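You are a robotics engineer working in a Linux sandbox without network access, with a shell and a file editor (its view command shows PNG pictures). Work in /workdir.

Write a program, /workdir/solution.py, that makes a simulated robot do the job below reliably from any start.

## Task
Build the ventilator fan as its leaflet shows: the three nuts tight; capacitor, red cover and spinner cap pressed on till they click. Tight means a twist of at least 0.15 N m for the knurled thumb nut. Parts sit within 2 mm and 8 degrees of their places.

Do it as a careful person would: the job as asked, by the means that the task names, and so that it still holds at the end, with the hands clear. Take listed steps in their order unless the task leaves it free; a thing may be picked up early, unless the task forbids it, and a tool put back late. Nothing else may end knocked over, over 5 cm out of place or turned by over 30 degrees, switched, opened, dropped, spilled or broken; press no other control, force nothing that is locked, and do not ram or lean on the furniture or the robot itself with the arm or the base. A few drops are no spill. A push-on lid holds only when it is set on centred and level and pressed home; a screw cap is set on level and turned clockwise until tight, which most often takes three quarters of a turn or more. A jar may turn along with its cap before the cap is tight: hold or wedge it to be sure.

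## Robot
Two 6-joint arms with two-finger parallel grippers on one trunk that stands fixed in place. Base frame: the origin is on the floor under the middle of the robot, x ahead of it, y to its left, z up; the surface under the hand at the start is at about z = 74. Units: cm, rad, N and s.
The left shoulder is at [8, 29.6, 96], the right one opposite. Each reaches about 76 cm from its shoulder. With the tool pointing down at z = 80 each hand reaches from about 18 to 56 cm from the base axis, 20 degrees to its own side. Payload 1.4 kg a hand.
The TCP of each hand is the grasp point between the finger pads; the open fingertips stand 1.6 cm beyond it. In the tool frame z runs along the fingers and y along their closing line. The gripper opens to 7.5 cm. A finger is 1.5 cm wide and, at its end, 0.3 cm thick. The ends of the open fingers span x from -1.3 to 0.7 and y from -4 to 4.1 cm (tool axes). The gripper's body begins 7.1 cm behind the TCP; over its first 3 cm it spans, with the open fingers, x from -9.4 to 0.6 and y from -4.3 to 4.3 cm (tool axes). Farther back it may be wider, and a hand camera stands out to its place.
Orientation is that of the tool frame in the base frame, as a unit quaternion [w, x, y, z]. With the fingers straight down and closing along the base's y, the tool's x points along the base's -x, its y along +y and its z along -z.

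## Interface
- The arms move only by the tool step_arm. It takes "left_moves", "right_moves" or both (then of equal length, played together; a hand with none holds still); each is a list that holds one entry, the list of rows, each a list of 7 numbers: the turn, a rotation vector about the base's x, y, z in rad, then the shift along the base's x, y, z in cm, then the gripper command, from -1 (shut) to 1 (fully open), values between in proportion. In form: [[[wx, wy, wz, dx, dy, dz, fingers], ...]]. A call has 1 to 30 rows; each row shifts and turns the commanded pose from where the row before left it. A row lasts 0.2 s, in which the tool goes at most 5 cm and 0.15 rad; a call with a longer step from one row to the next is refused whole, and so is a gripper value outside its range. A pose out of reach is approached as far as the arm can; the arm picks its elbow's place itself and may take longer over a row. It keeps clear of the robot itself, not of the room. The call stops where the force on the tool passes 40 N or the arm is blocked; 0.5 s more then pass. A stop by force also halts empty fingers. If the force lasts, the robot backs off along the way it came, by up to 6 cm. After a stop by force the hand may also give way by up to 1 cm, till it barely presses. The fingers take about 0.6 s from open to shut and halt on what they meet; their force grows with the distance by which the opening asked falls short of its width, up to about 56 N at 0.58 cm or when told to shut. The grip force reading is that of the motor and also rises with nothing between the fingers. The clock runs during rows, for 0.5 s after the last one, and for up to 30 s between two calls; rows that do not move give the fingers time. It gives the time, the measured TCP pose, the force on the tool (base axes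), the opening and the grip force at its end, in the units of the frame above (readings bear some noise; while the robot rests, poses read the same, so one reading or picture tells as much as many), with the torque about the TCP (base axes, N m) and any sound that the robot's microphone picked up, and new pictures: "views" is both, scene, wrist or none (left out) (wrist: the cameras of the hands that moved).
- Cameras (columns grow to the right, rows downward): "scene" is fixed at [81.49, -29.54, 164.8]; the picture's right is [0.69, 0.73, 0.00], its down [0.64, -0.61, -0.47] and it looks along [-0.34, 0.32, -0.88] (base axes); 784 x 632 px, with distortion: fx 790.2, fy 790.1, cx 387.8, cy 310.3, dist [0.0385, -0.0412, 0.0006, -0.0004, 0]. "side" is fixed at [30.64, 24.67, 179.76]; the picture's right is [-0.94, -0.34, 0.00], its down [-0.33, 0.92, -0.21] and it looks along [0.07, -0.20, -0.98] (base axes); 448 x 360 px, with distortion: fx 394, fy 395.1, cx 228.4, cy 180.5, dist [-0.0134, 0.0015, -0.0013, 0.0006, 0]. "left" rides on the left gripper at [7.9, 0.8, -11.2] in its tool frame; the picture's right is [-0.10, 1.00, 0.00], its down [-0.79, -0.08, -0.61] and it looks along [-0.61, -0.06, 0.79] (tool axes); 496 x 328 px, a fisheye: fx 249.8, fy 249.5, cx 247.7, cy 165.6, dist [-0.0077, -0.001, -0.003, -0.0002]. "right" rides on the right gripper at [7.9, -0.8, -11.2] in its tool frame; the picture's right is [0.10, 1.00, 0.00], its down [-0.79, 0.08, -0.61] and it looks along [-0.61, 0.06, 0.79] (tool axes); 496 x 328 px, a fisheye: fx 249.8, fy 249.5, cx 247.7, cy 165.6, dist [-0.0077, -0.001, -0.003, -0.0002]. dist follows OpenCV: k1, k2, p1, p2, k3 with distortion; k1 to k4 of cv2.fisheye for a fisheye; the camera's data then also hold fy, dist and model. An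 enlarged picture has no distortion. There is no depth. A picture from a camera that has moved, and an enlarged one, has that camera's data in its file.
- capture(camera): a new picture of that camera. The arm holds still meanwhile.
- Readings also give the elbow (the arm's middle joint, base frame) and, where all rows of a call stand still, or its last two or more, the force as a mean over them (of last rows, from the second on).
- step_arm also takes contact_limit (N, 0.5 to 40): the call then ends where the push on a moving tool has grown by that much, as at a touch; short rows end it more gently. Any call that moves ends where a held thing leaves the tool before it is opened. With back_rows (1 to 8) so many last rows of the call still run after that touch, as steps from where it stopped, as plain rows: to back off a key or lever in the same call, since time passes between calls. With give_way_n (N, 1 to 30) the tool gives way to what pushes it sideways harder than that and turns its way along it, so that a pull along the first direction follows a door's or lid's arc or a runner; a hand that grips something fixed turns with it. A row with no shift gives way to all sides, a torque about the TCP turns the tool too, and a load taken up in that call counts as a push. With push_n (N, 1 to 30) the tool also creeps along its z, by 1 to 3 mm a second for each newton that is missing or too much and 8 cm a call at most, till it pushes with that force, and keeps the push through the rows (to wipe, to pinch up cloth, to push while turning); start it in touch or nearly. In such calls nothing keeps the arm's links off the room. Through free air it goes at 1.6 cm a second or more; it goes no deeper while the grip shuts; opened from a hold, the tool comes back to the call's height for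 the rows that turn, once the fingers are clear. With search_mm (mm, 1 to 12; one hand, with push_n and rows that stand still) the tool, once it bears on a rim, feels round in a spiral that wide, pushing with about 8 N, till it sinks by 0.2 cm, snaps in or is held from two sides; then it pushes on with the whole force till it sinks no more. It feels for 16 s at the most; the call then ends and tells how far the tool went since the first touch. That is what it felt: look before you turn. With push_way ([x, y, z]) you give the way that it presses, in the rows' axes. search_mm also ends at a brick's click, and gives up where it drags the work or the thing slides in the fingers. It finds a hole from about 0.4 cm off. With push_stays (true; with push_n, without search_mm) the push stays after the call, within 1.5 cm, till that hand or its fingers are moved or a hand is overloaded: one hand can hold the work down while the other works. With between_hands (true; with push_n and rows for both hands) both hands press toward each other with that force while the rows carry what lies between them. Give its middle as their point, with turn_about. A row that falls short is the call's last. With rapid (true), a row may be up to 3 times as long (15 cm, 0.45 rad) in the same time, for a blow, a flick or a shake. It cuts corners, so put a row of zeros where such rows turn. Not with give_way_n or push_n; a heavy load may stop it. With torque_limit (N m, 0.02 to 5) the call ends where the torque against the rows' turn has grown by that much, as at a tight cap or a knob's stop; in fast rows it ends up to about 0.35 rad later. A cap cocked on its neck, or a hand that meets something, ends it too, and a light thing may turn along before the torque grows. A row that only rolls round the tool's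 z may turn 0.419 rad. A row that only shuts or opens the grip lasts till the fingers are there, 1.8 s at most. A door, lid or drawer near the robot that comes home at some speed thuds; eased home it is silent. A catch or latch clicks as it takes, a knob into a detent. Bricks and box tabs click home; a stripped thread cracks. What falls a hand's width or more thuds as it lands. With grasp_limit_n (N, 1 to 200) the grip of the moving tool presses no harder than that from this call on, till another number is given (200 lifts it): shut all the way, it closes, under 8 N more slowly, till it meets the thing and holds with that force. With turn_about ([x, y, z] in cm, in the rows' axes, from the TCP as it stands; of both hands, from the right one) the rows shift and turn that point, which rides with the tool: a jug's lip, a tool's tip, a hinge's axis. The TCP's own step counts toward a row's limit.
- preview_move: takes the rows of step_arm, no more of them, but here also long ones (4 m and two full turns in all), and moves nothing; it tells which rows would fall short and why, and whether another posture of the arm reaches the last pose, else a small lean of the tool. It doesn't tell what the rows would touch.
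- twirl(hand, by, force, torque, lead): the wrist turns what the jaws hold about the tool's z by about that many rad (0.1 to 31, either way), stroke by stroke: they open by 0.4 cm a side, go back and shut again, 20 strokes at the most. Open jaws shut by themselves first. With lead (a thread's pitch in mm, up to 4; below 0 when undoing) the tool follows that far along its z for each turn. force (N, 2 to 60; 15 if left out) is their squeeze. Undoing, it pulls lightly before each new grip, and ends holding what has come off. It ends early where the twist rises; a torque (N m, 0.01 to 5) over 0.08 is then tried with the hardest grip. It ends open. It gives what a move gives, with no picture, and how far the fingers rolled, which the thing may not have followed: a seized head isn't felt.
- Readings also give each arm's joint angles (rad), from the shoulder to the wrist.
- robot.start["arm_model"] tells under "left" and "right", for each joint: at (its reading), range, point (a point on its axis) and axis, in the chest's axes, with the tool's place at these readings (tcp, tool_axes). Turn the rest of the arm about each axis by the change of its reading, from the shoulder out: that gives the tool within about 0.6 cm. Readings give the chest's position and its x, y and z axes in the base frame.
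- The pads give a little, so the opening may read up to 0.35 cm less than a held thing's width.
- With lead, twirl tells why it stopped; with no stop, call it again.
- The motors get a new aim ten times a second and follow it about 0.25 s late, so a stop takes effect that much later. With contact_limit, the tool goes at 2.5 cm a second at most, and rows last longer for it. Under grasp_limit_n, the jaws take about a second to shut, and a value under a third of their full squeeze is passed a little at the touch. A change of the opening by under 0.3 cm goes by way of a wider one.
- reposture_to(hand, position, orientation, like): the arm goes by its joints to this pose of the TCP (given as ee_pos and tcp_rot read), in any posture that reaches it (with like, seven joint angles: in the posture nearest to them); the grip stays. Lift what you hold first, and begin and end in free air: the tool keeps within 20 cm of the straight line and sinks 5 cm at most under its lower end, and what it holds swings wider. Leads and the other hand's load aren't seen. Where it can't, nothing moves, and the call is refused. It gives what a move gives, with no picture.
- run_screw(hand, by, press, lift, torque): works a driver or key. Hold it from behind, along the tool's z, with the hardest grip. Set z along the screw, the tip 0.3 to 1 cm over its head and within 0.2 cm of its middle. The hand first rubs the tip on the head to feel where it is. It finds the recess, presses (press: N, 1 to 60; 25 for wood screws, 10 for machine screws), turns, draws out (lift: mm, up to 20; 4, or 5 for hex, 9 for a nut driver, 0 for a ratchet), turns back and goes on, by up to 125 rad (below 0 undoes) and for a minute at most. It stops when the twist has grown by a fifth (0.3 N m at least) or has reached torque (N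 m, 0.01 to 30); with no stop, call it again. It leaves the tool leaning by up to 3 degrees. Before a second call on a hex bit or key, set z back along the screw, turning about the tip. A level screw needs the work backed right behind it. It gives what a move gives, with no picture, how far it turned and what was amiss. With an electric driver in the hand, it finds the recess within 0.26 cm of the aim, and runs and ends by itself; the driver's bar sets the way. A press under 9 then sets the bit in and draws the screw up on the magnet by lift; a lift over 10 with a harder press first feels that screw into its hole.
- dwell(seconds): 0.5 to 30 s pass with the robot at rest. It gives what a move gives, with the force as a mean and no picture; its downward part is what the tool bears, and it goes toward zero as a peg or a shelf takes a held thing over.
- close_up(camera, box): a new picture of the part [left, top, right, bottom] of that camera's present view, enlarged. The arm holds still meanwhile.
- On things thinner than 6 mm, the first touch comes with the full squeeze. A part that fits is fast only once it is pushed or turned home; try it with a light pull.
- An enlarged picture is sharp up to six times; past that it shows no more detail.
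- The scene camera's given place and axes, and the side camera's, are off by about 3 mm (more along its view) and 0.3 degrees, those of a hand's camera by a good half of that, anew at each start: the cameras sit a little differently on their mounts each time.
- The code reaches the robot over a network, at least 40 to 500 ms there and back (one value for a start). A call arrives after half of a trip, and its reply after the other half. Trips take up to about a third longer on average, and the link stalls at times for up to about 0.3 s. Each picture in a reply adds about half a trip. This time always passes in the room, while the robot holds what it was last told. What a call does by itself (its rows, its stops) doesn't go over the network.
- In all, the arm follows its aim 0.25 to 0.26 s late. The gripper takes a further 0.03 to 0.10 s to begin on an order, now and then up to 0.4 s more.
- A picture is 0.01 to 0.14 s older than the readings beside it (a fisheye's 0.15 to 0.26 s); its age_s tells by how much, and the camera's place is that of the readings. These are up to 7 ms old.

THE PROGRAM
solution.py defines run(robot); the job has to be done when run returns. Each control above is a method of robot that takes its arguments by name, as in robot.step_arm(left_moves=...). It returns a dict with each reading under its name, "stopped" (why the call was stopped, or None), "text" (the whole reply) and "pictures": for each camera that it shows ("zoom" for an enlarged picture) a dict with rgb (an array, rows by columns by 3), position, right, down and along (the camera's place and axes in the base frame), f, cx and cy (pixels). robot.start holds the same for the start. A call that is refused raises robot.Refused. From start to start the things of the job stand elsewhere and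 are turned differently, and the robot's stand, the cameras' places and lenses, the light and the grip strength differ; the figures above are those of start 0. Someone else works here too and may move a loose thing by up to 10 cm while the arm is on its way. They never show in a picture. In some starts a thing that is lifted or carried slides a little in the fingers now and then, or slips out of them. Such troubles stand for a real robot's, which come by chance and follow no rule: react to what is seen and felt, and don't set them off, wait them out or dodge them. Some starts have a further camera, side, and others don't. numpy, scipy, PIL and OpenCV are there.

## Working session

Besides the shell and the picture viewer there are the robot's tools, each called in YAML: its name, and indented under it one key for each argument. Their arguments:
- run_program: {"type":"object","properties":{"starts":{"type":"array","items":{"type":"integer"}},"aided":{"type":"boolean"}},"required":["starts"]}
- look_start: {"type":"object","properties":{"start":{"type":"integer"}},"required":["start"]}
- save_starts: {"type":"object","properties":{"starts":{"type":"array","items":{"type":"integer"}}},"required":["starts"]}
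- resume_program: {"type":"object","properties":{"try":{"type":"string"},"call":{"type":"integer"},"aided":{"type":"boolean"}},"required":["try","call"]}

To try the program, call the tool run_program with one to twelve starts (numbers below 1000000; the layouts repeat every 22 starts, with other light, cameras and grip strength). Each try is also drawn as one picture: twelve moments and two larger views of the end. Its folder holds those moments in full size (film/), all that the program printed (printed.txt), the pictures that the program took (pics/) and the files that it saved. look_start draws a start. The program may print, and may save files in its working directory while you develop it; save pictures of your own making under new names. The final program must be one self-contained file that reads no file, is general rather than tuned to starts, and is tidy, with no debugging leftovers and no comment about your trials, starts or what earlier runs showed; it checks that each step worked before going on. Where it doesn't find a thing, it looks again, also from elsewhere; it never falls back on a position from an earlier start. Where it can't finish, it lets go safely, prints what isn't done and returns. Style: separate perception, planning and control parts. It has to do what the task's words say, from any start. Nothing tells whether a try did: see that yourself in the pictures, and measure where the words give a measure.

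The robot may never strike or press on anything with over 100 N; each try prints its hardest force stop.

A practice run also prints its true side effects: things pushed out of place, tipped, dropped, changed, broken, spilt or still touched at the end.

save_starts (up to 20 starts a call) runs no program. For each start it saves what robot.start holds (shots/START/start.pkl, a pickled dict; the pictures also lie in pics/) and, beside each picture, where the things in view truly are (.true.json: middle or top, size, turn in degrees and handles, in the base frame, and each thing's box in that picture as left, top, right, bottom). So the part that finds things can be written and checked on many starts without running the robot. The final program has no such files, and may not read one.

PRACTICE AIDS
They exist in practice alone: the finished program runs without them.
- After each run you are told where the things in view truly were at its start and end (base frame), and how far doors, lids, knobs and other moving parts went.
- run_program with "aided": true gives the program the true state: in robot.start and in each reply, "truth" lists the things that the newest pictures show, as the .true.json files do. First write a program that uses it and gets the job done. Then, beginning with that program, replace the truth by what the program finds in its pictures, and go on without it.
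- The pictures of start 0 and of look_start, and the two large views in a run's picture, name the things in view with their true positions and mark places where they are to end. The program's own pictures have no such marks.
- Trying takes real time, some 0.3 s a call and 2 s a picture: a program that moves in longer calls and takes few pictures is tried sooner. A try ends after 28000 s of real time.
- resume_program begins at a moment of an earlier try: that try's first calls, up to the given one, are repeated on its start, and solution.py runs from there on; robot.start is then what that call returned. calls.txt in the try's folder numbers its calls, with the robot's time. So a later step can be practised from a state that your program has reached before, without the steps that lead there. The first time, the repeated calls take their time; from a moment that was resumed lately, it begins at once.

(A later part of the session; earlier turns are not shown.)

```bash
cd /workdir && wc -l src/* dev/*.py && cat build.sh && cat src/h_planning*
```

```text
   113 src/a_geometry.py
   201 src/b_solids.py
    86 src/c_robot.py
   186 src/d_parts.py
   186 src/e_fitting.py
   139 src/f_calibration.py
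   270 src/g_finding.py
   545 src/h_planning.py
   207 src/i_arm.py
   565 src/j_job.py
    62 dev/bundle.py
     8 dev/calls.py
    17 dev/data.py
     7 dev/ed.py
    20 dev/exp.py
    96 dev/exp2.py
    35 dev/kin.py
    36 dev/lib.py
    59 dev/meas.py
    69 dev/mock.py
    27 dev/tfind.py
    26 dev/thand.py
    20 dev/thand2.py
   104 dev/trace.py
    43 dev/util.py
  3127 total
#!/bin/bash
# usage: build.sh [extra dev files...]
cd /workdir; cat src/*.py "$@" | python -c "import sys;print(sys.stdin.read().rstrip())" > solution.py; python -m py_compile solution.py && wc -l solution.py
# ======================================================================================
# Planning: the room, and clearances in it
# ======================================================================================

class Room:
    """The things on the table, the bounds of the table itself, and finds that proved false."""

    def __init__(self):
        self.things, self.ruled_out, self.last_missed = [], [], np.array([70, 10, TABLE])
        self.near, self.left = 18.5, 40.0

    @property
    def frame(self):
        return self.of_kind(FRAME)[0]

    def of_kind(self, kind):
        return [thing for thing in self.things if thing.kind is kind]

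    def loose(self, kind=None):
        fixed = [part for thing in self.things for part in thing.fitted]
        return [thing for thing in self.without(*fixed)
                if thing.kind not in (BOARD, LEAFLET, FRAME) and kind in (None, thing.kind)]

    def missing(self):
        return [kind for kind in dict.fromkeys(KIT) for _ in range(KIT.count(kind) - len(self.of_kind(kind)))]

    def without(self, *things):
        return [thing for thing in self.things if thing not in things]

    def cleared_of(self, *things):
        """The room as it would be without some things."""
        room = copy.copy(self)
        room.things = self.without(*things)
        return room

    def around(self, thing):
        """The things that stand in the same column as a thing."""
        return [other for other in self.without(thing) if norm((other.middle - thing.middle)[:2]) < 1]

    def is_ruled_out(self, thing):
        return any(other.kind is thing.kind and norm(other.middle - thing.middle) < 2 for other in self.ruled_out)

    def support(self, place):
        """The height of the table, the board or the frame's plate under a place."""
        for thing in self.of_kind(BOARD) + self.of_kind(FRAME):
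            slab = thing.solids[0]
            if (np.abs(carry(inverse(thing.at), [*place[:2], TABLE])[:2]) < slab.half[:2]).all():
                return TABLE + slab.middle[2] + slab.half[2]
        return TABLE

    def bounds_clearance(self, points):
        x, y, z = points.T
        return min((z - TABLE).min(), (self.left - y).min(), np.maximum(x - self.near, z - TABLE - 14).min())


def clearance(body, corners, things):
    """How far a body with these corners stays from some things; exact up to about 2 cm."""
    low, high = corners.min(0) - 2, corners.max(0) + 2
    least, clouds = 2.0, []
    for thing in things:
        size = thing.kind.radius + thing.kind.height / 2
        if (thing.middle + size > low).all() and (thing.middle - size < high).all():
            cloud = carry(thing.at, thing.kind.cloud)
            clouds.append(cloud[((cloud > low) & (cloud < high)).all(1)])
            if thing.kind.radius > 2.5:
                least = min(least, thing.distance(corners).min())
    if clouds and len(points := np.vstack(clouds)):
        least = min(least, body.distance(points).min())
    return least


def hand_clearance(room, tool, opening, things):
    """The hand's least distance from the things, and that from the table and its bounds."""
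    hand = Body(finger_solids(round(10 * opening)) + PALM + CAMERA_MOUNT, tool)
    corners = hand.outline()
    return clearance(hand, corners, things), room.bounds_clearance(corners)


def load_clearance(room, kind, at, things):
    corners = carry(at, kind.outline)
    return min(clearance(Body(kind.solids, at), corners, things), room.bounds_clearance(corners))


def footprint_distance(thing, points):
    planes = ConvexHull(thing.outline()[:, :2]).equations
    return (points[:, :2] @ planes[:, :2].T + planes[:, 2]).max(1)


def backed_off(tool, distance):
    return shifted(tool, -distance * tool[:3, 2])


def awkwardness(arm, tools):
    """A cost for how near its limits an arm comes at some poses; None if one is out of reach."""
    worst = 0.0
    for tool in tools:
        q = arm.calibration.readings(tool)
        if q is None:
            return None
        worst = max(worst, 0.25 * abs(q[5]) + 0.4 * abs(q[4] - np.pi / 2) + 2 * max(0, 0.7 - q[2])
                    + 4 * max(0, 0.1 - limit_margin(q)))
    return worst


def crowding(room, tools, opening, things, least=0.05):
    """A cost for how near the hand comes to things at some poses; None if it meets one."""
    worst = 0.0
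    for tool in tools:
        from_things, from_bounds = hand_clearance(room, tool, opening, things)
        if from_things < least or from_bounds < 0.05:
            return None
        worst = max(worst, 3 * max(0, 0.7 - from_things))
    return worst


def cheapest(options, *stages):
    """A good option and its cost. Each stage adds a cost, or None to reject; later ones run only as needed."""
    queue = [(0.0, k, 0, 0.0, option) for k, option in enumerate(options)]
    while queue:
        _, k, done, cost, option = heapq.heappop(queue)
        if done == len(stages):
            return option, cost
        if (extra := stages[done](option)) is not None:
            heapq.heappush(queue, (cost + extra - 0.5 * done, k, done + 1, cost + extra, option))
    return None, np.inf


def widest_opening(room, tool, width, things):
    """How far the fingers can open from a width, there and on their way out."""
    for spare in (1.6, 1.2, 0.8):
        opening = min(width + spare, WIDEST)
        if all(hand_clearance(room, backed_off(tool, back), opening, things)[0] > 0.2 for back in (0, 1.5)):
            return opening
    return min(width + 0.5, WIDEST)


def way_up(room, thing):
    """How far a thing must rise till it is off any peg or holder."""
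    return next((rise for rise in (1.3, 2.2) if load_clearance(
        room, thing.kind, shifted(thing.at, (rise - 0.7) * EZ), room.without(thing)) > 0.1), 3.0)


def way_out(room, tool, thing):
    """How far the hand must back off till its fingers are past a thing."""
    for distance in np.arange(2.0, 12, 0.5):
        if hand_clearance(room, backed_off(tool, distance), 0, [thing])[0] > 1.2:
            return distance
    return 12.0


# ======================================================================================
# Planning: grips
# ======================================================================================

LEANS = degrees(-35, 55)


class Grip:
    """A way to hold a thing: hold is the tool's pose in the thing's frame at the pose start."""

    def __init__(self, start, hold, width, cost):
        self.start, self.hold, self.width, self.cost = start, hold, width, cost
        self.tool, self.opening = start @ hold, WIDEST


def flipped(thing):
    return thing.at @ turned(np.eye(4), np.pi * EX, thing.kind.middle)


def closing_lines(at, width):
    """The level lines along which the fingers can close on a band, in its thing's frame, and the widths."""
    up = at[2, :3]
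    if not np.isscalar(width):
        return [(sign * line, w) for line, w in zip((EX, EY), width) for sign in (1, -1) if abs(line @ up) < 0.35]
    if abs(up[2]) > 0.98:
        return [(rot([0, 0, angle])[:, 1], width) for angle in degrees(0, 350, 10)]
    return [(sign * unit(np.cross(EZ, up)), width) for sign in (1, -1)]


def reaching(room, thing, at, turn, point, depth):
    """The hold whose fingertips go so far past a point of a thing, or as far as the ground lets them."""
    sine, _, cosine = -(at[:3, :3] @ turn)[2]
    floor = min(thing.outline()[:, 2].min(), room.support(thing.middle))
    beyond = min(depth, (carry(at, point)[2] - floor - 0.17 - 0.58 * abs(sine)) / cosine)
    return pose(turn, point - turn[:, 2] * (FINGERTIP - beyond))


def band_grips(room, thing, leans):
    """Grips round a thing's axis. Their lean is the tilt that the tool has when the thing is upright."""
    starts = [thing.at] + [flipped(thing)] * thing.kind.two_ended
    for at, (band, low, high) in itertools.product(starts, thing.kind.bands):
        for (line, width), lean in itertools.product(closing_lines(at, band), leans):
            turn = tool_turn(np.arctan2(-line[0], line[1]), lean)
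            slant = angle_between(at[:3, :3] @ turn[:, 2], -EZ)
            depth = np.clip((high - low) / 2, 0.25, 0.9)
            lowest = min(low + depth * max(0, np.cos(lean)) + 0.58 * abs(np.sin(lean)), high - 0.15)
            heights = [lowest] + [high - 0.45] * int(lean < -0.3 and high - lowest > 0.7)
            for height in heights if slant < 0.99 else []:
                yield Grip(at, reaching(room, thing, at, turn, EZ * height, depth), width, (abs(lean) + slant) / 2)


def plain_grips(room, thing):
    """Grips across a thing's thickest part, however it lies."""
    kind, axes = thing.kind, thing.at[:3, :3]
    point = EZ * kind.patch[2]
    lines = [(line, np.ptp(kind.outline @ line)) for line, _ in closing_lines(thing.at, kind.bands[0][0])]
    if abs(axes[2, 2]) < 0.1 and kind.height < 5.5:
        lines, point = lines + [(EZ, kind.height), (-EZ, kind.height)], kind.middle
    for (line, width), tilt in itertools.product(lines, LEANS):
        x, y, _ = axes @ line
        turn = axes.T @ tool_turn(np.arctan2(-x, y), tilt)
        if width < WIDEST - 0.6:
            yield Grip(thing.at, reaching(room, thing, thing.at, turn, point, 0.7), width, abs(tilt))


def entry_cost(room, thing, grip):
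    """A cost for getting the fingers round a thing. It chooses how far they open for that."""
    if hand_clearance(room, grip.tool, grip.width + 0.4, [thing])[0] < 0:
        return None
    way_in = [backed_off(grip.tool, distance) for distance in (0, 1.5, 3)]
    for spare, extra in ((1.6, 0.0), (1.0, 0.4), (0.6, 1.0)):
        grip.opening = min(grip.width + spare, WIDEST)
        if (cost := crowding(room, way_in, grip.opening, room.without(thing))) is not None:
            return cost + extra
    return None


def best_grip(room, arm, thing, grips, onward=lambda grip: 0.0, near=None):
    """The best grip with which an arm can lift a thing, and its cost; near is a tool pose to keep close to."""
    def reach(grip):
        cost = awkwardness(arm, [grip.tool, shifted(grip.tool, 1.5 * EZ), backed_off(grip.tool, 4)])
        change = 0 if near is None or cost is None else 2 * norm(offset_between(near, grip.tool)[3:])
        return None if cost is None else cost + grip.cost + change

    if norm((thing.middle - arm.linkage.base)[:2]) > 74:
        return None, np.inf
    return cheapest(grips, reach, functools.partial(entry_cost, room, thing), onward)


# ======================================================================================
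# Planning: errands, in each of which an arm takes a thing and sets it down elsewhere
# ======================================================================================

SITE = np.array([33.0, 0.0])
NUT_OPENING = 3.4


def best_release(room, arm, hold, width, places, rise, things, onward=lambda at: 0.0):
    """The best of some (cost, pose) pairs for a held thing that comes from so far above, and its cost."""
    def tools(at):
        return [shifted(at @ hold, EZ * height) for height in (0, rise, rise / 2)]

    def reach(place):
        cost = awkwardness(arm, tools(place[1])[:2] + [shifted(place[1] @ hold, -0.7 * EZ)])
        return None if cost is None else cost + place[0]

    best, cost = cheapest(places, reach, lambda place: crowding(room, tools(place[1]), width + 0.6, things),
                          lambda place: onward(place[1]))
    return best and best[1], cost


def turns_of(at, period):
    return [at @ upright(0, 0, 0, angle) for angle in np.arange(0, 2 * np.pi - 0.01, period or np.radians(10))]


def free_spots(room, arm, thing, takers, keep_clear):
    """Some (cost, place) pairs on the table that have room round them and suit an arm and one of the takers."""
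    x, y = np.meshgrid(np.arange(room.near + 6, 50, 1.5), np.arange(-44, room.left - 7, 1.5))
    spots = np.stack([x.ravel(), y.ravel()], 1)
    size = max(thing.kind.radius, thing.kind.height / 2)
    gaps = np.min([footprint_distance(other, spots) for other in [*room.without(thing), *keep_clear]], 0) - size
    reach = np.min([norm(spots - taker.linkage.base[:2]) for taker in takers], 0)
    gaps[reach > 46] = 0
    costs = (0.4 * np.maximum(5.5 - gaps, 0) + 0.25 * np.maximum(np.abs(reach - 35) - 5, 0)
             + 0.1 * np.maximum(norm(spots - arm.linkage.base[:2]) - 42, 0)
             + 0.015 * norm(spots - thing.middle[:2]) + 0.15 * np.maximum(29 - spots[:, 0], 0))
    chosen = []
    for k in np.argsort(costs):
        if gaps[k] > 1.2 and len(chosen) < 7 and all(norm(spots[k] - spot) > 5 for _, spot in chosen):
            chosen.append((costs[k], spots[k]))
    return chosen


def resting_places(kind, turn, spots):
    """The (cost, pose) pairs for a thing with some turn, and any turn about the vertical, at these spots."""
    at = pose(turn, -(turn @ kind.middle) * [1, 1, 0] - EZ * (kind.outline @ turn[2]).min())
    return [(cost, upright(*spot, TABLE, yaw) @ at) for cost, spot in spots for yaw in degrees(0, 345, 15)]


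class Errand:
    """Takes a thing to a free spot and stands it upright there, for one of the takers to go on with."""

    rise = 1.5

    def __init__(self, room, arm, thing, takers=(), keep_clear=()):
        self.room, self.arm, self.thing = room, arm, thing
        self.takers, self.keep_clear = takers or [arm], keep_clear
        self.grip, self.cost = None, np.inf

    def grips(self):
        return band_grips(self.room, self.thing, LEANS)

    def spots(self):
        return free_spots(self.room, self.arm, self.thing, self.takers, self.keep_clear)

    def places(self, hold):
        return resting_places(self.thing.kind, np.eye(3), self.spots)

    def onward(self, at):
        return 0.0

    def release(self, hold, width, drop=0.0):
        """The best pose in which to let the thing go, up to drop over its place, and its cost."""
        places = [(cost, shifted(at, drop * EZ)) for cost, at in self.places(hold)]
        return best_release(self.room, self.arm, hold, width, places, self.rise, self.room.without(self.thing),
                            self.onward)

    def destination(self):
        """Where to let the thing go, as it truly lies in the fingers; None if there is no such pose."""
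        places = (self.release(self.arm.hold, self.arm.grip.width, drop)[0] for drop in (0, 0.15, 0.3, 0.5))
        return next((place for place in places if place is not None), None)

    def sort_of(self, hold):
        """What the release depends on."""
        return tuple(hold[2].round(1))

    def plan(self, near=None):
        costs = {}

        def release_cost(grip):
            key = grip.width, self.sort_of(grip.hold)
            if key not in costs:
                costs[key] = self.release(grip.hold, grip.width)[1]
            return costs[key] if np.isfinite(costs[key]) else None

        self.grip, self.cost = best_grip(self.room, self.arm, self.thing, self.grips(), release_cost, near)
        self.cost += self.thing.misses
        return self


class Relaying(Errand):
    """Lays a thing on its side where one of the arms can take it and right it."""

    def grips(self):
        return plain_grips(self.room, self.thing)

    def places(self, hold):
        turn = self.thing.at[:3, :3]
        if abs(turn[2, 2]) < 0.25:
            return resting_places(self.thing.kind, turn, self.spots)
        return [place for sign in (1, -1)
                for place in resting_places(self.thing.kind, rot(sign * np.pi / 2 * hold[:3, 1]), self.spots)]

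    def onward(self, at):
        laid, room = Thing(self.thing.kind, at), self.room.cleared_of(self.thing)
        cost = min(best_grip(room, arm, laid, band_grips(room, laid, LEANS))[1] for arm in self.takers)
        return 0.5 * cost if np.isfinite(cost) else None

    def sort_of(self, hold):
        return tuple(hold[2].round(1)) if abs(self.thing.at[2, 2]) > 0.25 else tuple(hold[:3, :3].round(1).ravel())


class Fitting(Errand):
    """Takes a part to its place on the frame."""

    def __init__(self, room, arm, thing, step):
        super().__init__(room, arm, thing)
        self.step, self.rise = step, step.gates[0] + 2.4

    def grips(self):
        return band_grips(self.room, self.thing, self.step.leans)

    def places(self, hold):
        return [(2 * short, shifted(at, short * EZ)) for short in np.arange(0, self.step.short + 0.01, 0.125)
                for at in turns_of(self.room.frame.at @ self.step.place, self.step.period)]

    def sort_of(self, hold):
        return super().sort_of(hold), round(10 * (yaw_of(hold @ pose(DOWN)) % self.step.period)) if self.step.period else 0


class Siting(Errand):
    """Takes the frame to where both arms work well."""

    def __init__(self, room, arm, site):
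        super().__init__(room, arm, room.frame)
        self.site = site

    def places(self, hold):
        return [(10 * abs(yaw), self.site @ upright(0, 0, 0, yaw)) for yaw in (0, 0.06, -0.06)]

    def sort_of(self, hold):
        return tuple(hold[:3].round(2).ravel())


def site_cost(at):
    """The frame stands best in the middle, with no stud between the shaft and the robot."""
    x, y = np.abs(at[:2, 3] - SITE)
    stud, holder = carry(at, [[*stud, 0] for stud in STUDS])[:, 0].min(), carry(at, [*HOLDER, 0])[0]
    return 0.06 * x * x + 0.04 * y * y + 0.8 * max(0, 30.5 - stud) + 0.6 * max(0, 27.5 - holder)


def in_the_way(room, site):
    """The things that lie where the frame is to stand."""
    plate = Thing(FRAME, site)
    return [thing for thing in room.without(room.frame)
            if footprint_distance(plate, carry(thing.at, thing.kind.cloud)).min() < 1.0]


def choose_site(room, arms):
    """A pose for the frame to which an arm can bring it, with as little as can be to clear away."""
    frame = room.frame
    sites = [upright(*SITE + shift, TABLE, yaw) for shift in pixel_grid([-2, -8], [6, 8], 5)
             for yaw in yaw_of(frame.at) + degrees(-80, 80, 20)]

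    def clearing(site):
        things = in_the_way(room, site)
        return 2.5 * len(things) if all(thing in room.loose() and thing.kind is not ROTOR for thing in things) else None

    def carrying(site):
        if site is frame.at:
            return 0.0
        cost = min(Siting(room.cleared_of(*in_the_way(room, site)), arm, site).plan().cost for arm in arms)
        return 1 + 0.3 * cost if np.isfinite(cost) else None

    return cheapest([frame.at, *sites], site_cost, clearing, carrying)[0]


def first_feasible(*groups):
    """The cheapest errand of the first group that has one which can be done."""
    for errands in groups:
        best = min((errand.plan() for errand in errands), key=lambda errand: errand.cost, default=None)
        if best and best.grip:
            return best
    return None


def removal(room, arms, thing, keep_clear):
    """An errand that takes a thing out of the way."""
    return first_feasible([Errand(room, arm, thing, arms, keep_clear) for arm in arms],
                          [Relaying(room, arm, thing, arms, keep_clear) for arm in arms])


def next_errand(room, arms, step, clearing=True):
    """The errand that fits a part for a step, or else one that makes that easier."""
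    things = room.loose(step.kind)
    pairs = list(itertools.product(arms, things))
    hold = pose(DOWN, EZ * (step.kind.bands[0][2] + FINGERTIP - 0.4))
    takers = [arm for arm in arms if Fitting(room, arm, things[0], step).release(hold, 2.0)[0] is not None] or arms
    errand = first_feasible([Fitting(room, arm, thing, step) for arm, thing in pairs],
                            [Errand(room, arm, thing, takers) for arm, thing in pairs if step.kind is not ROTOR],
                            [Relaying(room, arm, thing, takers) for arm, thing in pairs])
    if errand or not clearing:
        return errand
    gaps = {other: min(norm(other.middle - thing.middle) for thing in things) - other.kind.radius
            for other in room.loose() if other not in things}
    for other in sorted(gaps, key=gaps.get)[:4]:
        if next_errand(room.cleared_of(other), arms, step, False) and (errand := removal(room, arms, other, [other])):
            return errand
    return None


def nut_stroke(room, arm, step, hold, things):
    """A nut's pose at the start of the longest clockwise stroke that the hand can make, and the stroke's angle."""
    places = turns_of(room.frame.at @ step.place, 0)[::-1]
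    free = [awkwardness(arm, [at @ hold, shifted(at @ hold, 3.5 * EZ)]) is not None
            and crowding(room, [at @ hold], NUT_OPENING, things) is not None
            and crowding(room, [at @ hold], NUT_OPENING, room.of_kind(ROTOR), 0.4) is not None for at in places]
    runs = [len(list(itertools.takewhile(bool, free[k:] + free[:k]))) - 1 for k in range(len(free))]
    first, count = int(np.argmax(runs)), min(max(runs), 17)
    if count < 4:
        return None, 0.0
    return places[(first + (max(runs) - count) // 2) % len(places)], count * 2 * np.pi / len(places)


# ======================================================================================
# Planning: viewpoints and routes
# ======================================================================================

def viewpoint(room, arm, point, distance, swerve=0.0, tilt=0.1):
    """A pose of the tool, high over all things, from which its camera sees a point; None if there is none."""
    way = (point - arm.linkage.base) * [1, 1, 0]
    turn = tool_turn(np.arctan2(way[1], way[0]) + swerve, tilt)
    best = pose(turn, point - turn @ (arm.calibration.lens()[:3, 3] + distance * np.array([-0.35, 0, 0.94])))
    for pull, height in itertools.product(sorted(range(-8, 30, 2), key=abs), (87, 92)):
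        tool = shifted(best, EZ * max(0, height - best[2, 3]) - pull * unit(way))
        if arm.calibration.readings(tool, 0.08) is not None and min(hand_clearance(room, tool, WIDEST, room.things)) > 1.9:
            return tool
    return None


def parking(linkage, eye):
    """The folded posture in which an arm hides least of the table from the scene camera's eye."""
    rays = unit(pixel_grid([22, -42], [72, 42], 24) @ [EX, EY] + TABLE * EZ - eye)

    def hidden(q):
        tool, joints = linkage.chain(q)
        limbs = strung(np.vstack([joints, tool[:3, 3]]), 3) - eye
        return (norm(np.cross(limbs[:, None], rays)).min(0) < 7).mean()

    swivels = [0.0, 0.5] if linkage.sign > 0 else [0.5, 0.0, -0.6, -1.2]
    return min((np.array([swivel, -0.45, 1.9, 1.5, np.pi / 2, 0]) for swivel in swivels), key=hidden)


def raised(arm, tool, height):
    """Joint readings for the tool lifted to a height, and drawn in as far as that takes."""
    tool = shifted(tool, EZ * max(0, height - tool[2, 3]))
    inward = unit((arm.linkage.base - tool[:3, 3]) * [1, 1, 0])
    for pull in sorted(range(-12, 25), key=abs):
        q = arm.calibration.readings(shifted(tool, inward * pull))
        if q is not None:
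            return q
    return None


def route(room, arm, goal):
    """Joint readings along the lowest way to the goal's on which the hand and its load stay clear."""
    things = room.without(arm.load)

    def gap(q):
        tool = arm.calibration.tool(q)
        least = min(hand_clearance(room, tool, arm.opening, things))
        if arm.load:
            least = min(least, load_clearance(room, arm.load.kind, tool @ inverse(arm.hold), things))
        return least

    ends = [(arm.linkage.tool(q)[:3, 3], gap(q)) for q in (arm.q, goal)]
    best, best_shortfall = [arm.q, goal], np.inf
    for height in (0, 80, 84, 88, 92, 96, 100):
        vias = [raised(arm, arm.calibration.tool(q), height) for q in (arm.q, goal)]
        path = [arm.q] + [q for q in vias if q is not None] + [goal]
        shortfall = 0.0
        for q in strung(np.array(path), 0.04):
            place = arm.linkage.tool(q)[:3, 3]
            wanted = min(1.8, *(free - 0.15 + 0.3 * norm((place - end)[:2]) for end, free in ends))
            shortfall = max(shortfall, wanted - gap(q))
            if shortfall >= best_shortfall:
                break
        if shortfall < best_shortfall:
            best, best_shortfall = path, shortfall
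        if shortfall <= 0:
            break
    return best
```

```bash
cd /workdir && cat src/i_arm.py
```

```text
# ======================================================================================
# Control: one arm
# ======================================================================================

STILL = [np.zeros(6)]
STIFFNESS, SAG = 4.5, 0.5


class Setback(Exception):
    """A step did not go as planned; it may be tried again."""


class FrameLost(Setback):
    """The frame has to be found again."""


class Link:
    """The robot and its newest readings."""

    def __init__(self, robot):
        self.robot, self.readings, self.snaps = robot, dict(robot.start), 0

    def call(self, control, **arguments):
        try:
            reply = getattr(self.robot, control)(**arguments)
        except self.robot.Refused as refusal:
            raise Setback(f"the robot refused {control}: {refusal}") from refusal
        self.readings.update(reply)
        self.snaps += any(line.startswith("heard") and ("snap" in line or "click" in line)
                          for line in reply["text"].splitlines())
        return reply

    def close_up(self, camera, box):
        return self.call("close_up", camera=camera, box=[int(round(side)) for side in box])["pictures"]["zoom"]

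    def scene(self):
        """A sharp view of the whole table, from nine enlarged pictures."""
        whole = self.call("capture", camera="scene")["pictures"]["scene"]
        size = np.array(whole["rgb"].shape[1::-1])
        corners = pixel_grid([0, 0], 0.627 * size, 3)
        return View(stitched(whole, [self.close_up("scene", [*low, *(low + 0.372 * size)]) for low in corners]))


def box_round(pixels, size, margin, aspect=1.0):
    """A box inside a picture of that size, round some pixels, not enlarged more than is sharp."""
    low, high = np.clip([pixels.min(0) - margin, pixels.max(0) + margin], 0, size)
    width = np.clip(max((high - low) * [1, aspect]), size[0] / 6, min(size[0], size[1] * aspect))
    extent = np.array([width, width / aspect])
    corner = np.clip((low + high - extent) / 2, 0, size - extent)
    return [*corner, *(corner + extent)]


class Arm:
    """Moves one hand. Poses of the tool are true ones, as the calibration tells them.

    aim is where the readings are meant to be. What the joints' lag needs on top of that stays in the
    robot's command from move to move.
    """

    def __init__(self, link, side):
        self.link, self.side = link, side
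        self.linkage = Linkage(side, link.readings["chest position"])
        self.optics = link.robot.start["pictures"][side]
        self.parked = parking(self.linkage, np.array(link.robot.start["pictures"]["scene"]["position"]))
        self.aim = self.linkage.tool(self.q)
        self.calibration = Calibration(self.linkage, inverse(self.aim) @ camera_pose(self.optics))
        self.calibrated, self.asked = False, WIDEST
        self.load, self.hold, self.grip = None, None, None

    def reading(self, name):
        return self.link.readings[f"{self.side}_{name}"]

    @property
    def q(self):
        return np.delete(self.reading("joint angles"), 2)

    @property
    def tool(self):
        return self.calibration.tool(self.q)

    @property
    def opening(self):
        return self.reading("gripper_width")

    @property
    def load_pose(self):
        return self.tool @ inverse(self.hold)

    @property
    def lost_load(self):
        return self.load is not None and self.opening < max(0.12, 0.6 * self.grip.width - 0.1)

    def joints_for(self, tool):
        q = self.calibration.readings(tool, -0.1)
        if q is None:
            raise Setback(f"the {self.side} arm cannot reach that far")
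        return q

    def send(self, rows, **options):
        """Plays rows of shifts and turns. It gives why the arm was stopped, if it was."""
        fingers = float(np.clip(2 * self.asked / WIDEST - 1, -1, 1))
        for first in range(0, len(rows), 30):
            moves = [[*map(float, row[3:]), *map(float, row[:3]), fingers] for row in rows[first:first + 30]]
            stopped = self.link.call("step_arm", **{f"{self.side}_moves": [moves]}, **options)["stopped"]
            if stopped:
                self.aim = self.linkage.tool(self.q)
            if self.lost_load:
                raise Setback(f"the {self.load.kind.name} slipped out of the fingers")
            if stopped:
                return stopped
        return None

    def play(self, joints, wait=0, rest=0, **options):
        aims = [self.aim] + [self.linkage.tool(q) for q in joints]
        self.aim = aims[-1]
        return self.send(wait * STILL + [offset_between(a, b) for a, b in itertools.pairwise(aims)] + rest * STILL,
                         **options)

    def follow(self, path, speed=18.0):
        """Goes through some joint readings, starting and ending gently."""
        fine = np.vstack([strung(np.array(path), 0.02), path[-1]])
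        tools = [self.linkage.tool(q) for q in fine]
        steps = np.array([offset_between(a, b) for a, b in itertools.pairwise(tools)])
        times = np.r_[0, np.cumsum(np.maximum(norm(steps[:, :3]) / speed, norm(steps[:, 3:]) / 0.65) + 1e-9)]
        count = int(times[-1] / 0.2) + 3
        pace = np.minimum(np.minimum(np.arange(count), np.arange(count)[::-1]) * 0.4 + 0.25, 1)
        at_times = np.cumsum(pace) / pace.sum() * times[-1]
        self.aim = tools[0]
        joints = np.column_stack([np.interp(at_times, times, column) for column in fine.T])
        if stopped := self.play(joints, rest=1):
            raise Setback(f"the {self.side} arm was stopped on its way: {stopped}")

    def glide(self, goal, speed=5.0, spin=0.5, **options):
        """Goes straight to a pose. It gives why the arm was stopped, if it was."""
        start = self.calibration.tool(self.linkage.joints(self.aim))
        offset = offset_between(start, goal)
        count = int(max(norm(offset[:3]) / (0.2 * speed), norm(offset[3:]) / (0.2 * spin))) + 1
        return self.play([self.joints_for(nudged(start, offset * (k + 1) / count)) for k in range(count)], **options)

    def nudge(self, offset, rows=2):
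        """Moves the command by a small offset from where the tool is, and leaves the aim as it was."""
        step = offset_between(self.linkage.tool(self.q), self.linkage.tool(self.joints_for(nudged(self.tool, offset))))
        rows = max(rows, int(max(norm(step[:3]), norm(step[3:]) / 0.1)) + 1)
        return self.send([step / rows] * rows + STILL)

    def close_in(self, goal, way=-EZ, stride=0.5, careful=1.5):
        """Comes to a pose along a line in short strides, making up for the joints' lag at each.

        Going on in one direction keeps the joints' friction the same.
        """
        idle, before = 0, np.inf
        for count in range(9):
            error = offset_between(self.tool, goal)
            left = error[:3] @ way
            idle, before = idle + (left > before - 0.08), left
            if count and left < 0.1 or idle > 2:
                break
            advance = left - careful if left > careful + stride else left / max(np.ceil(left / stride - 0.2), 1)
            gain = 0.7 if count else 0.9
            if self.nudge(np.r_[gain * (error[:3] - left * way) + advance * way, gain * error[3:] * (count < 2)]):
                return
        self.aim = self.linkage.tool(self.joints_for(goal))

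    def back_to(self, goal):
        """Draws the hand back to a pose, however far its command has run on into what it touched."""
        for _ in range(3):
            way = goal[:3, 3] - self.tool[:3, 3]
            self.aim = self.linkage.tool(self.q)
            self.glide(shifted(goal, 0.6 * unit(way)), rest=1)
            if (goal[:3, 3] - self.tool[:3, 3]) @ unit(way) < 0.7:
                return

    def set_fingers(self, opening):
        self.asked = opening
        self.send(2 * STILL)

    def ease_off(self):
        self.send(10 * STILL, push_n=1, push_way=[0, 0, -1])
        self.aim[2, 3] = self.reading("ee_pos")[2] - np.clip(self.reading("mean force")[2] / STIFFNESS, 0, 1.5)

    def push(self, force, seconds):
        """Pushes straight down, then eases off to a light touch."""
        self.send(round(seconds / 0.2) * STILL, push_n=force, push_way=[0, 0, -1])
        self.ease_off()

    def wiggle(self, force):
        """Bears down for a moment while the aim circles, too little to slide but enough to free a jam."""
        depth = self.aim[2, 3] - self.reading("ee_pos")[2] + force / STIFFNESS
        angles = np.arange(15) * np.pi / 3
        swell = np.minimum(np.minimum(np.arange(15), np.arange(15)[::-1]) / 2, 1)
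        path = np.stack([0.4 * np.cos(angles), 0.4 * np.sin(angles), -depth + 0 * angles], 1) * swell[:, None]
        self.send([np.r_[step, 0, 0, 0] for step in np.diff(path, axis=0)])

    def picture_of(self, points, margin=1.0):
        """A picture round some points, and the joint readings when it was taken."""
        camera = self.tool @ self.calibration.lens()
        local = carry(inverse(camera), points)
        across = norm(local[:, :2])
        pixels = local[:, :2] * (np.arctan2(across, local[:, 2]) / across)[:, None] * self.optics["f"]
        pixels += [self.optics["cx"], self.optics["cy"]]
        size = np.array(self.optics["rgb"].shape[1::-1])
        margin *= self.optics["f"] / norm(local.mean(0))
        picture = self.link.close_up(self.side, box_round(pixels, size, margin))
        q = self.linkage.joints(camera_pose(picture) @ inverse(self.calibration.mount))
        return picture, self.q if q is None else q
```

```bash
cd /workdir && sed -n 1,290p src/j_job.py
```

```text
# ======================================================================================
# Control: looking, taking and putting down
# ======================================================================================

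SEARCH_POINTS = [np.array([x, y, TABLE]) for x in (29, 48, 67) for y in (-36, -17, 2, 20, 37)]


class Bench:
    """Both arms at the table."""

    def __init__(self, robot):
        self.link = Link(robot)
        self.arms = [Arm(self.link, side) for side in SIDES]
        self.room = Room()

    def park(self, *arms):
        for arm in arms:
            if np.abs(arm.q - arm.parked).max() > 0.1:
                arm.follow(route(self.room, arm, arm.parked))

    def travel(self, arm, tool):
        self.park(*(other for other in self.arms if other is not arm))
        arm.follow(route(self.room, arm, arm.joints_for(tool)))

    def calibrate(self, arm):
        """Before an arm's first work, its camera looks at the frame from several sides."""
        if arm.calibrated:
            return
        frame, seen = self.room.frame, 0
        for swerve, tilt, distance in ((0, 0.1, 32), (1.1, 0, 28), (-1.1, 0, 28), (0, 0.6, 30)):
            if (tool := viewpoint(self.room, arm, frame.at[:3, 3], distance, swerve, tilt)) is not None:
                self.travel(arm, tool)
                frame.error = 0.15
                seen += self.look_at(arm, frame, again=seen > 0)
        if seen < 2:
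            raise FrameLost("the hand does not see the frame")
        arm.calibrated = True

    def in_view(self, arm, *besides):
        if arm.load:
            arm.load.at = arm.load_pose
        return [thing for thing in self.room.without(*besides) if norm(thing.middle - arm.tool[:3, 3]) < 30]

    def look_at(self, arm, thing, least=0.22, again=False):
        """Corrects a thing's pose from a hand's picture. It tells whether the thing is there."""
        shot = arm.picture_of(thing.outline(), 0.8 + 2 * thing.error + (thing.rival is not None))
        return locate(arm.calibration, shot, thing, arm.opening, self.in_view(arm, thing), least, again)

    def look_at_frame(self, arm):
        for error in (self.room.frame.error, 1.0):
            self.room.frame.error = error
            if self.look_at(arm, self.room.frame):
                return
        raise FrameLost("the frame is not where it was")

    def sight(self, arm, thing, spread):
        shot = arm.picture_of(thing.outline(), 0.8)
        return sight(arm.calibration, shot, thing, spread, arm.opening, self.in_view(arm, thing))

    def look_at_load(self, arm):
        others = self.in_view(arm, arm.load)
        shot = arm.picture_of(arm.load.outline(), 0.8)
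        hold = locate_held(arm.calibration, shot, arm.load, arm.hold, arm.opening, others)
        if hold is None:
            raise Setback(f"the {arm.load.kind.name} does not lie right in the fingers")
        arm.hold = hold

    def survey(self):
        """Looks for missing things with the scene camera."""
        self.park(*self.arms)
        view = self.link.scene()
        for frame in self.room.of_kind(FRAME):
            if (seen := frame_in_scene(view, frame, 1.0)) is not None:
                view.at = shifted(view.at, (frame.at[:3, 3] - seen[:3, 3]) * [1, 1, 0])
        Finder(view, self.room).find_missing()

    def hover(self, point, distance, swerve=0.0):
        """Brings a hand to where its camera sees a point, and gives that arm."""
        arm = min(self.arms, key=lambda arm: norm(point - arm.linkage.base))
        if (tool := viewpoint(self.room, arm, point, distance, swerve, 0.25)) is not None:
            arm.asked = WIDEST
            self.travel(arm, tool)
        return arm

    def search(self, arm, point, radius, kinds):
        """Looks for missing things round a point with a hand's camera, and gives those that a closer look bears out."""
        picture, q = arm.picture_of(point + radius * np.array([EX, -EX, EY, -EY]), 0)
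        tool, known = arm.calibration.tool(q), list(self.room.things)
        view = View(picture, tool @ arm.calibration.lens())
        Finder(view, self.room, gripper_body(tool, arm.opening)).find_missing(kinds)
        for thing in self.room.without(*known):
            if not self.look_at(arm, thing, 0.3):
                self.room.things.remove(thing)
        return self.room.without(*known)

    def sweep(self, kinds):
        """Searches the whole table with the hands' cameras till nothing of these kinds is missing."""
        for point in sorted(SEARCH_POINTS, key=lambda point: norm(point - self.room.last_missed)):
            if set(kinds) & set(self.room.missing()):
                self.search(self.hover(point, 28), point, 12, kinds)

    def find(self, kind):
        count = len(self.room.of_kind(kind))
        self.survey()
        if len(self.room.of_kind(kind)) == count:
            self.sweep([kind])
        if len(self.room.of_kind(kind)) == count:
            self.room.ruled_out.clear()
            raise Setback(f"the {kind.name} is not to be found")

    def reconsider(self, thing):
        """Looks afresh, from near by, where a thing was thought to be. It may lie otherwise, or be gone."""
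        thing.doubtful, thing.error = False, 0.6
        for swerve in (0.0, 0.9):
            arm = self.hover(thing.middle, 22, swerve)
            if thing.misses < 2 and self.look_at(arm, thing, 0.38):
                return
            self.room.things.remove(thing)
            for found in self.search(arm, thing.middle, 6, [thing.kind]):
                found.doubtful, found.misses = False, min(thing.misses, 1)
                return
            self.room.things.append(thing)
            if thing.misses < 3 and self.look_at(arm, thing, 0.28):
                return
        self.room.things.remove(thing)
        self.room.ruled_out.append(thing)
        self.room.last_missed = thing.middle

    def aim_at(self, errand):
        """Brings the hand near a thing, and looks at it and its neighbours till the grip is certain."""
        arm, thing = errand.arm, errand.thing
        for _ in range(3):
            arm.asked, grip = errand.grip.opening, errand.grip
            back = way_out(self.room, grip.tool, thing) + (thing.rival is not None)
            self.travel(arm, backed_off(grip.tool, back))
            for other in self.room.without(thing):
                if other.error > 0.3 and other.kind is not LEAFLET:
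                    if hand_clearance(self.room, grip.tool, grip.opening, [other])[0] < 1.0:
                        self.look_at(arm, other)
            if not self.look_at(arm, thing):
                thing.doubtful = True
                raise Setback(f"the {thing.kind.name} is not where it was")
            if not errand.plan(arm.tool).grip:
                break
            if norm(offset_between(arm.tool, backed_off(errand.grip.tool, back)) * [1, 1, 1, 5, 5, 5]) < 2.5:
                return back
        raise Setback(f"no good grip on the {thing.kind.name}")

    def take(self, errand):
        """Grips a thing and lifts it."""
        arm, thing = errand.arm, errand.thing
        thing.misses += 1
        back, grip = self.aim_at(errand), errand.grip
        arm.asked, way = grip.opening, grip.tool[:3, 2]
        error = offset_between(arm.tool, grip.tool)
        if norm(np.cross(error[:3], way)) > 0.6 or norm(error[3:]) > 0.08:
            arm.glide(backed_off(grip.tool, back), rest=1)
        arm.close_in(grip.tool, way, careful=1.0)
        tool = arm.tool
        arm.set_fingers(0)
        if abs(arm.opening - grip.width + 0.1) > 0.35:
            arm.set_fingers(grip.opening)
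            arm.back_to(backed_off(grip.tool, back))
            thing.error, thing.doubtful = 0.6, thing.misses > 1
            raise Setback(f"the fingers missed the {thing.kind.name}")
        arm.load, arm.hold, arm.grip = thing, inverse(grip.start) @ tool, grip
        arm.hold[:3, 3] -= arm.hold[:3, 1] * (arm.hold[:3, 1] @ arm.hold[:3, 3] - grip.hold[:3, 1] @ grip.hold[:3, 3])
        arm.back_to(shifted(tool, way_up(self.room, thing) * EZ))
        self.look_at_load(arm)
        thing.misses = 0

    def let_go(self, arm):
        thing, tool = arm.load, arm.tool
        thing.at, arm.load = arm.load_pose, None
        arm.set_fingers(widest_opening(self.room, tool, arm.opening, self.room.without(thing)))
        self.withdraw(arm, tool, thing)

    def withdraw(self, arm, tool, thing):
        back = max(way_out(self.room, tool, other) for other in [thing, *self.room.around(thing)])
        arm.back_to(backed_off(tool, back))

    def put_down(self, arm, place):
        """Puts the held thing down at a place or, with none, where it was taken from."""
        thing, place = arm.load, arm.grip.start if place is None else place
        self.travel(arm, shifted(place @ arm.hold, 2 * EZ))
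        with contextlib.suppress(Setback):
            self.look_at_load(arm)
        arm.close_in(shifted(place @ arm.hold, 0.4 * EZ), careful=0.5)
        arm.glide(shifted(place @ arm.hold, -0.3 * EZ), 2.0, rest=1)
        self.let_go(arm)
        thing.at = place
        fall = thing.outline()[:, 2].min() - self.room.cleared_of(thing).support(thing.middle)
        thing.at, thing.error = shifted(place, -fall * EZ), 0.3
        thing.doubtful = not self.look_at(arm, thing)

    def shift(self, errand):
        self.take(errand)
        self.put_down(errand.arm, errand.destination())


# ======================================================================================
# Control: fitting a part
# ======================================================================================

PECKS = [(0, 0), (0, 0), (0.18, 0), (-0.18, 0), (0, 0.16), (0, -0.16), (0.34, 0), (-0.34, 0),
         (0.2, 0.18), (-0.2, -0.18), (0.2, -0.18), (-0.2, 0.18)]
THREAD_START, PITCH, TIGHT = 0.5, 0.08, 0.26


class Fitter:
    """One arm puts one part into its place on the frame."""

    def __init__(self, bench, arm, step, thing):
        self.bench, self.room, self.arm, self.step, self.thing = bench, bench.room, arm, step, thing
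        self.place, self.aside, self.snaps = step.place, np.zeros(3), bench.link.snaps
        self.arrived, self.entered, self.turns = False, False, 0.0

    @property
    def clicked(self):
        return self.bench.link.snaps > self.snaps

    @property
    def height(self):
        """How far the held part is over its seat."""
        return self.arm.load_pose[2, 3] - (self.room.frame.at @ self.place)[2, 3]

    @property
    def rotor(self):
        return self.room.of_kind(ROTOR)[0]

    def seat(self, height=0.0):
        """The part's pose so far over its place; near the shaft's tip it follows the shaft's lean."""
        frame = self.room.frame.at
        at = shifted(frame @ self.place, height * EZ)
        if self.step.on_shaft:
            tip = carry(self.rotor.at, ROTOR.height * EZ)
            at = shifted(at, (tip - frame[:3, 3]) * [1, 1, 0] * np.clip((at[2, 3] - tip[2]) / 3 + 1.3, 0, 1))
        return at

    def tool_at(self, height):
        return shifted(self.seat(height), self.aside) @ self.arm.hold

    def look_at_shaft(self):
        """Finds how the rotor leans in its bearing."""
        self.rotor.at = self.room.frame.at @ pose(None, ROTOR_FOOT * EZ)
        play = 0.008 if any(part.kind is SHIELD for part in self.room.frame.fitted) else 0.025
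        fit = self.bench.sight(self.arm, self.rotor, spread_of([0.03, 0.03, 0.04], play, pivot=0.7 * EZ))
        if fit.score > 0.15:
            self.rotor.at = fit.at

    def take_aim(self, gate):
        self.bench.look_at_load(self.arm)
        self.bench.look_at_frame(self.arm)
        if self.step.on_shaft and gate == self.step.gates[0]:
            self.look_at_shaft()

    def lower(self, height):
        """Lowers the held part to a height over its seat, a little at a time. It tells whether it got there."""
        level, stride = self.height, 1.0
        while level > height:
            level, stride = max(level - stride, height), 2.0
            self.arm.glide(self.tool_at(level - 0.3), 3.0, rest=1)
            for force in (6, 9, None):
                if self.height < level + 0.22:
                    break
                if force is None:
                    return False
                self.arm.wiggle(force)
        return True

    def press_in(self):
        """Presses the held part in from its last gate. It tells whether it went in."""
        gate = self.step.gates[-1]
        self.lower(max(gate - 0.45, 0))
        for force in (14, 22, 30):
            if self.clicked or self.height > gate - 0.15 and force > 14:
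                break
            self.arm.push(force, 2.4)
        return self.clicked or self.height < 0.1

    def pass_gate(self, gate, height):
        """Lowers the held part past a gate; where it lands on a rim, it tries again a little aside."""
        middle, across = self.aside, unit(self.tool_at(0)[:3, 1] * [1, 1, 0])
        for peck, (along, aside) in enumerate(PECKS):
            self.aside = middle + along * np.cross(across, EZ) + aside * across
            if peck:
                self.arm.back_to(self.tool_at(gate + 1.6))
            if peck or gate == self.step.gates[0]:
                self.take_aim(gate)
            self.arm.close_in(self.tool_at(gate + 0.3))
```

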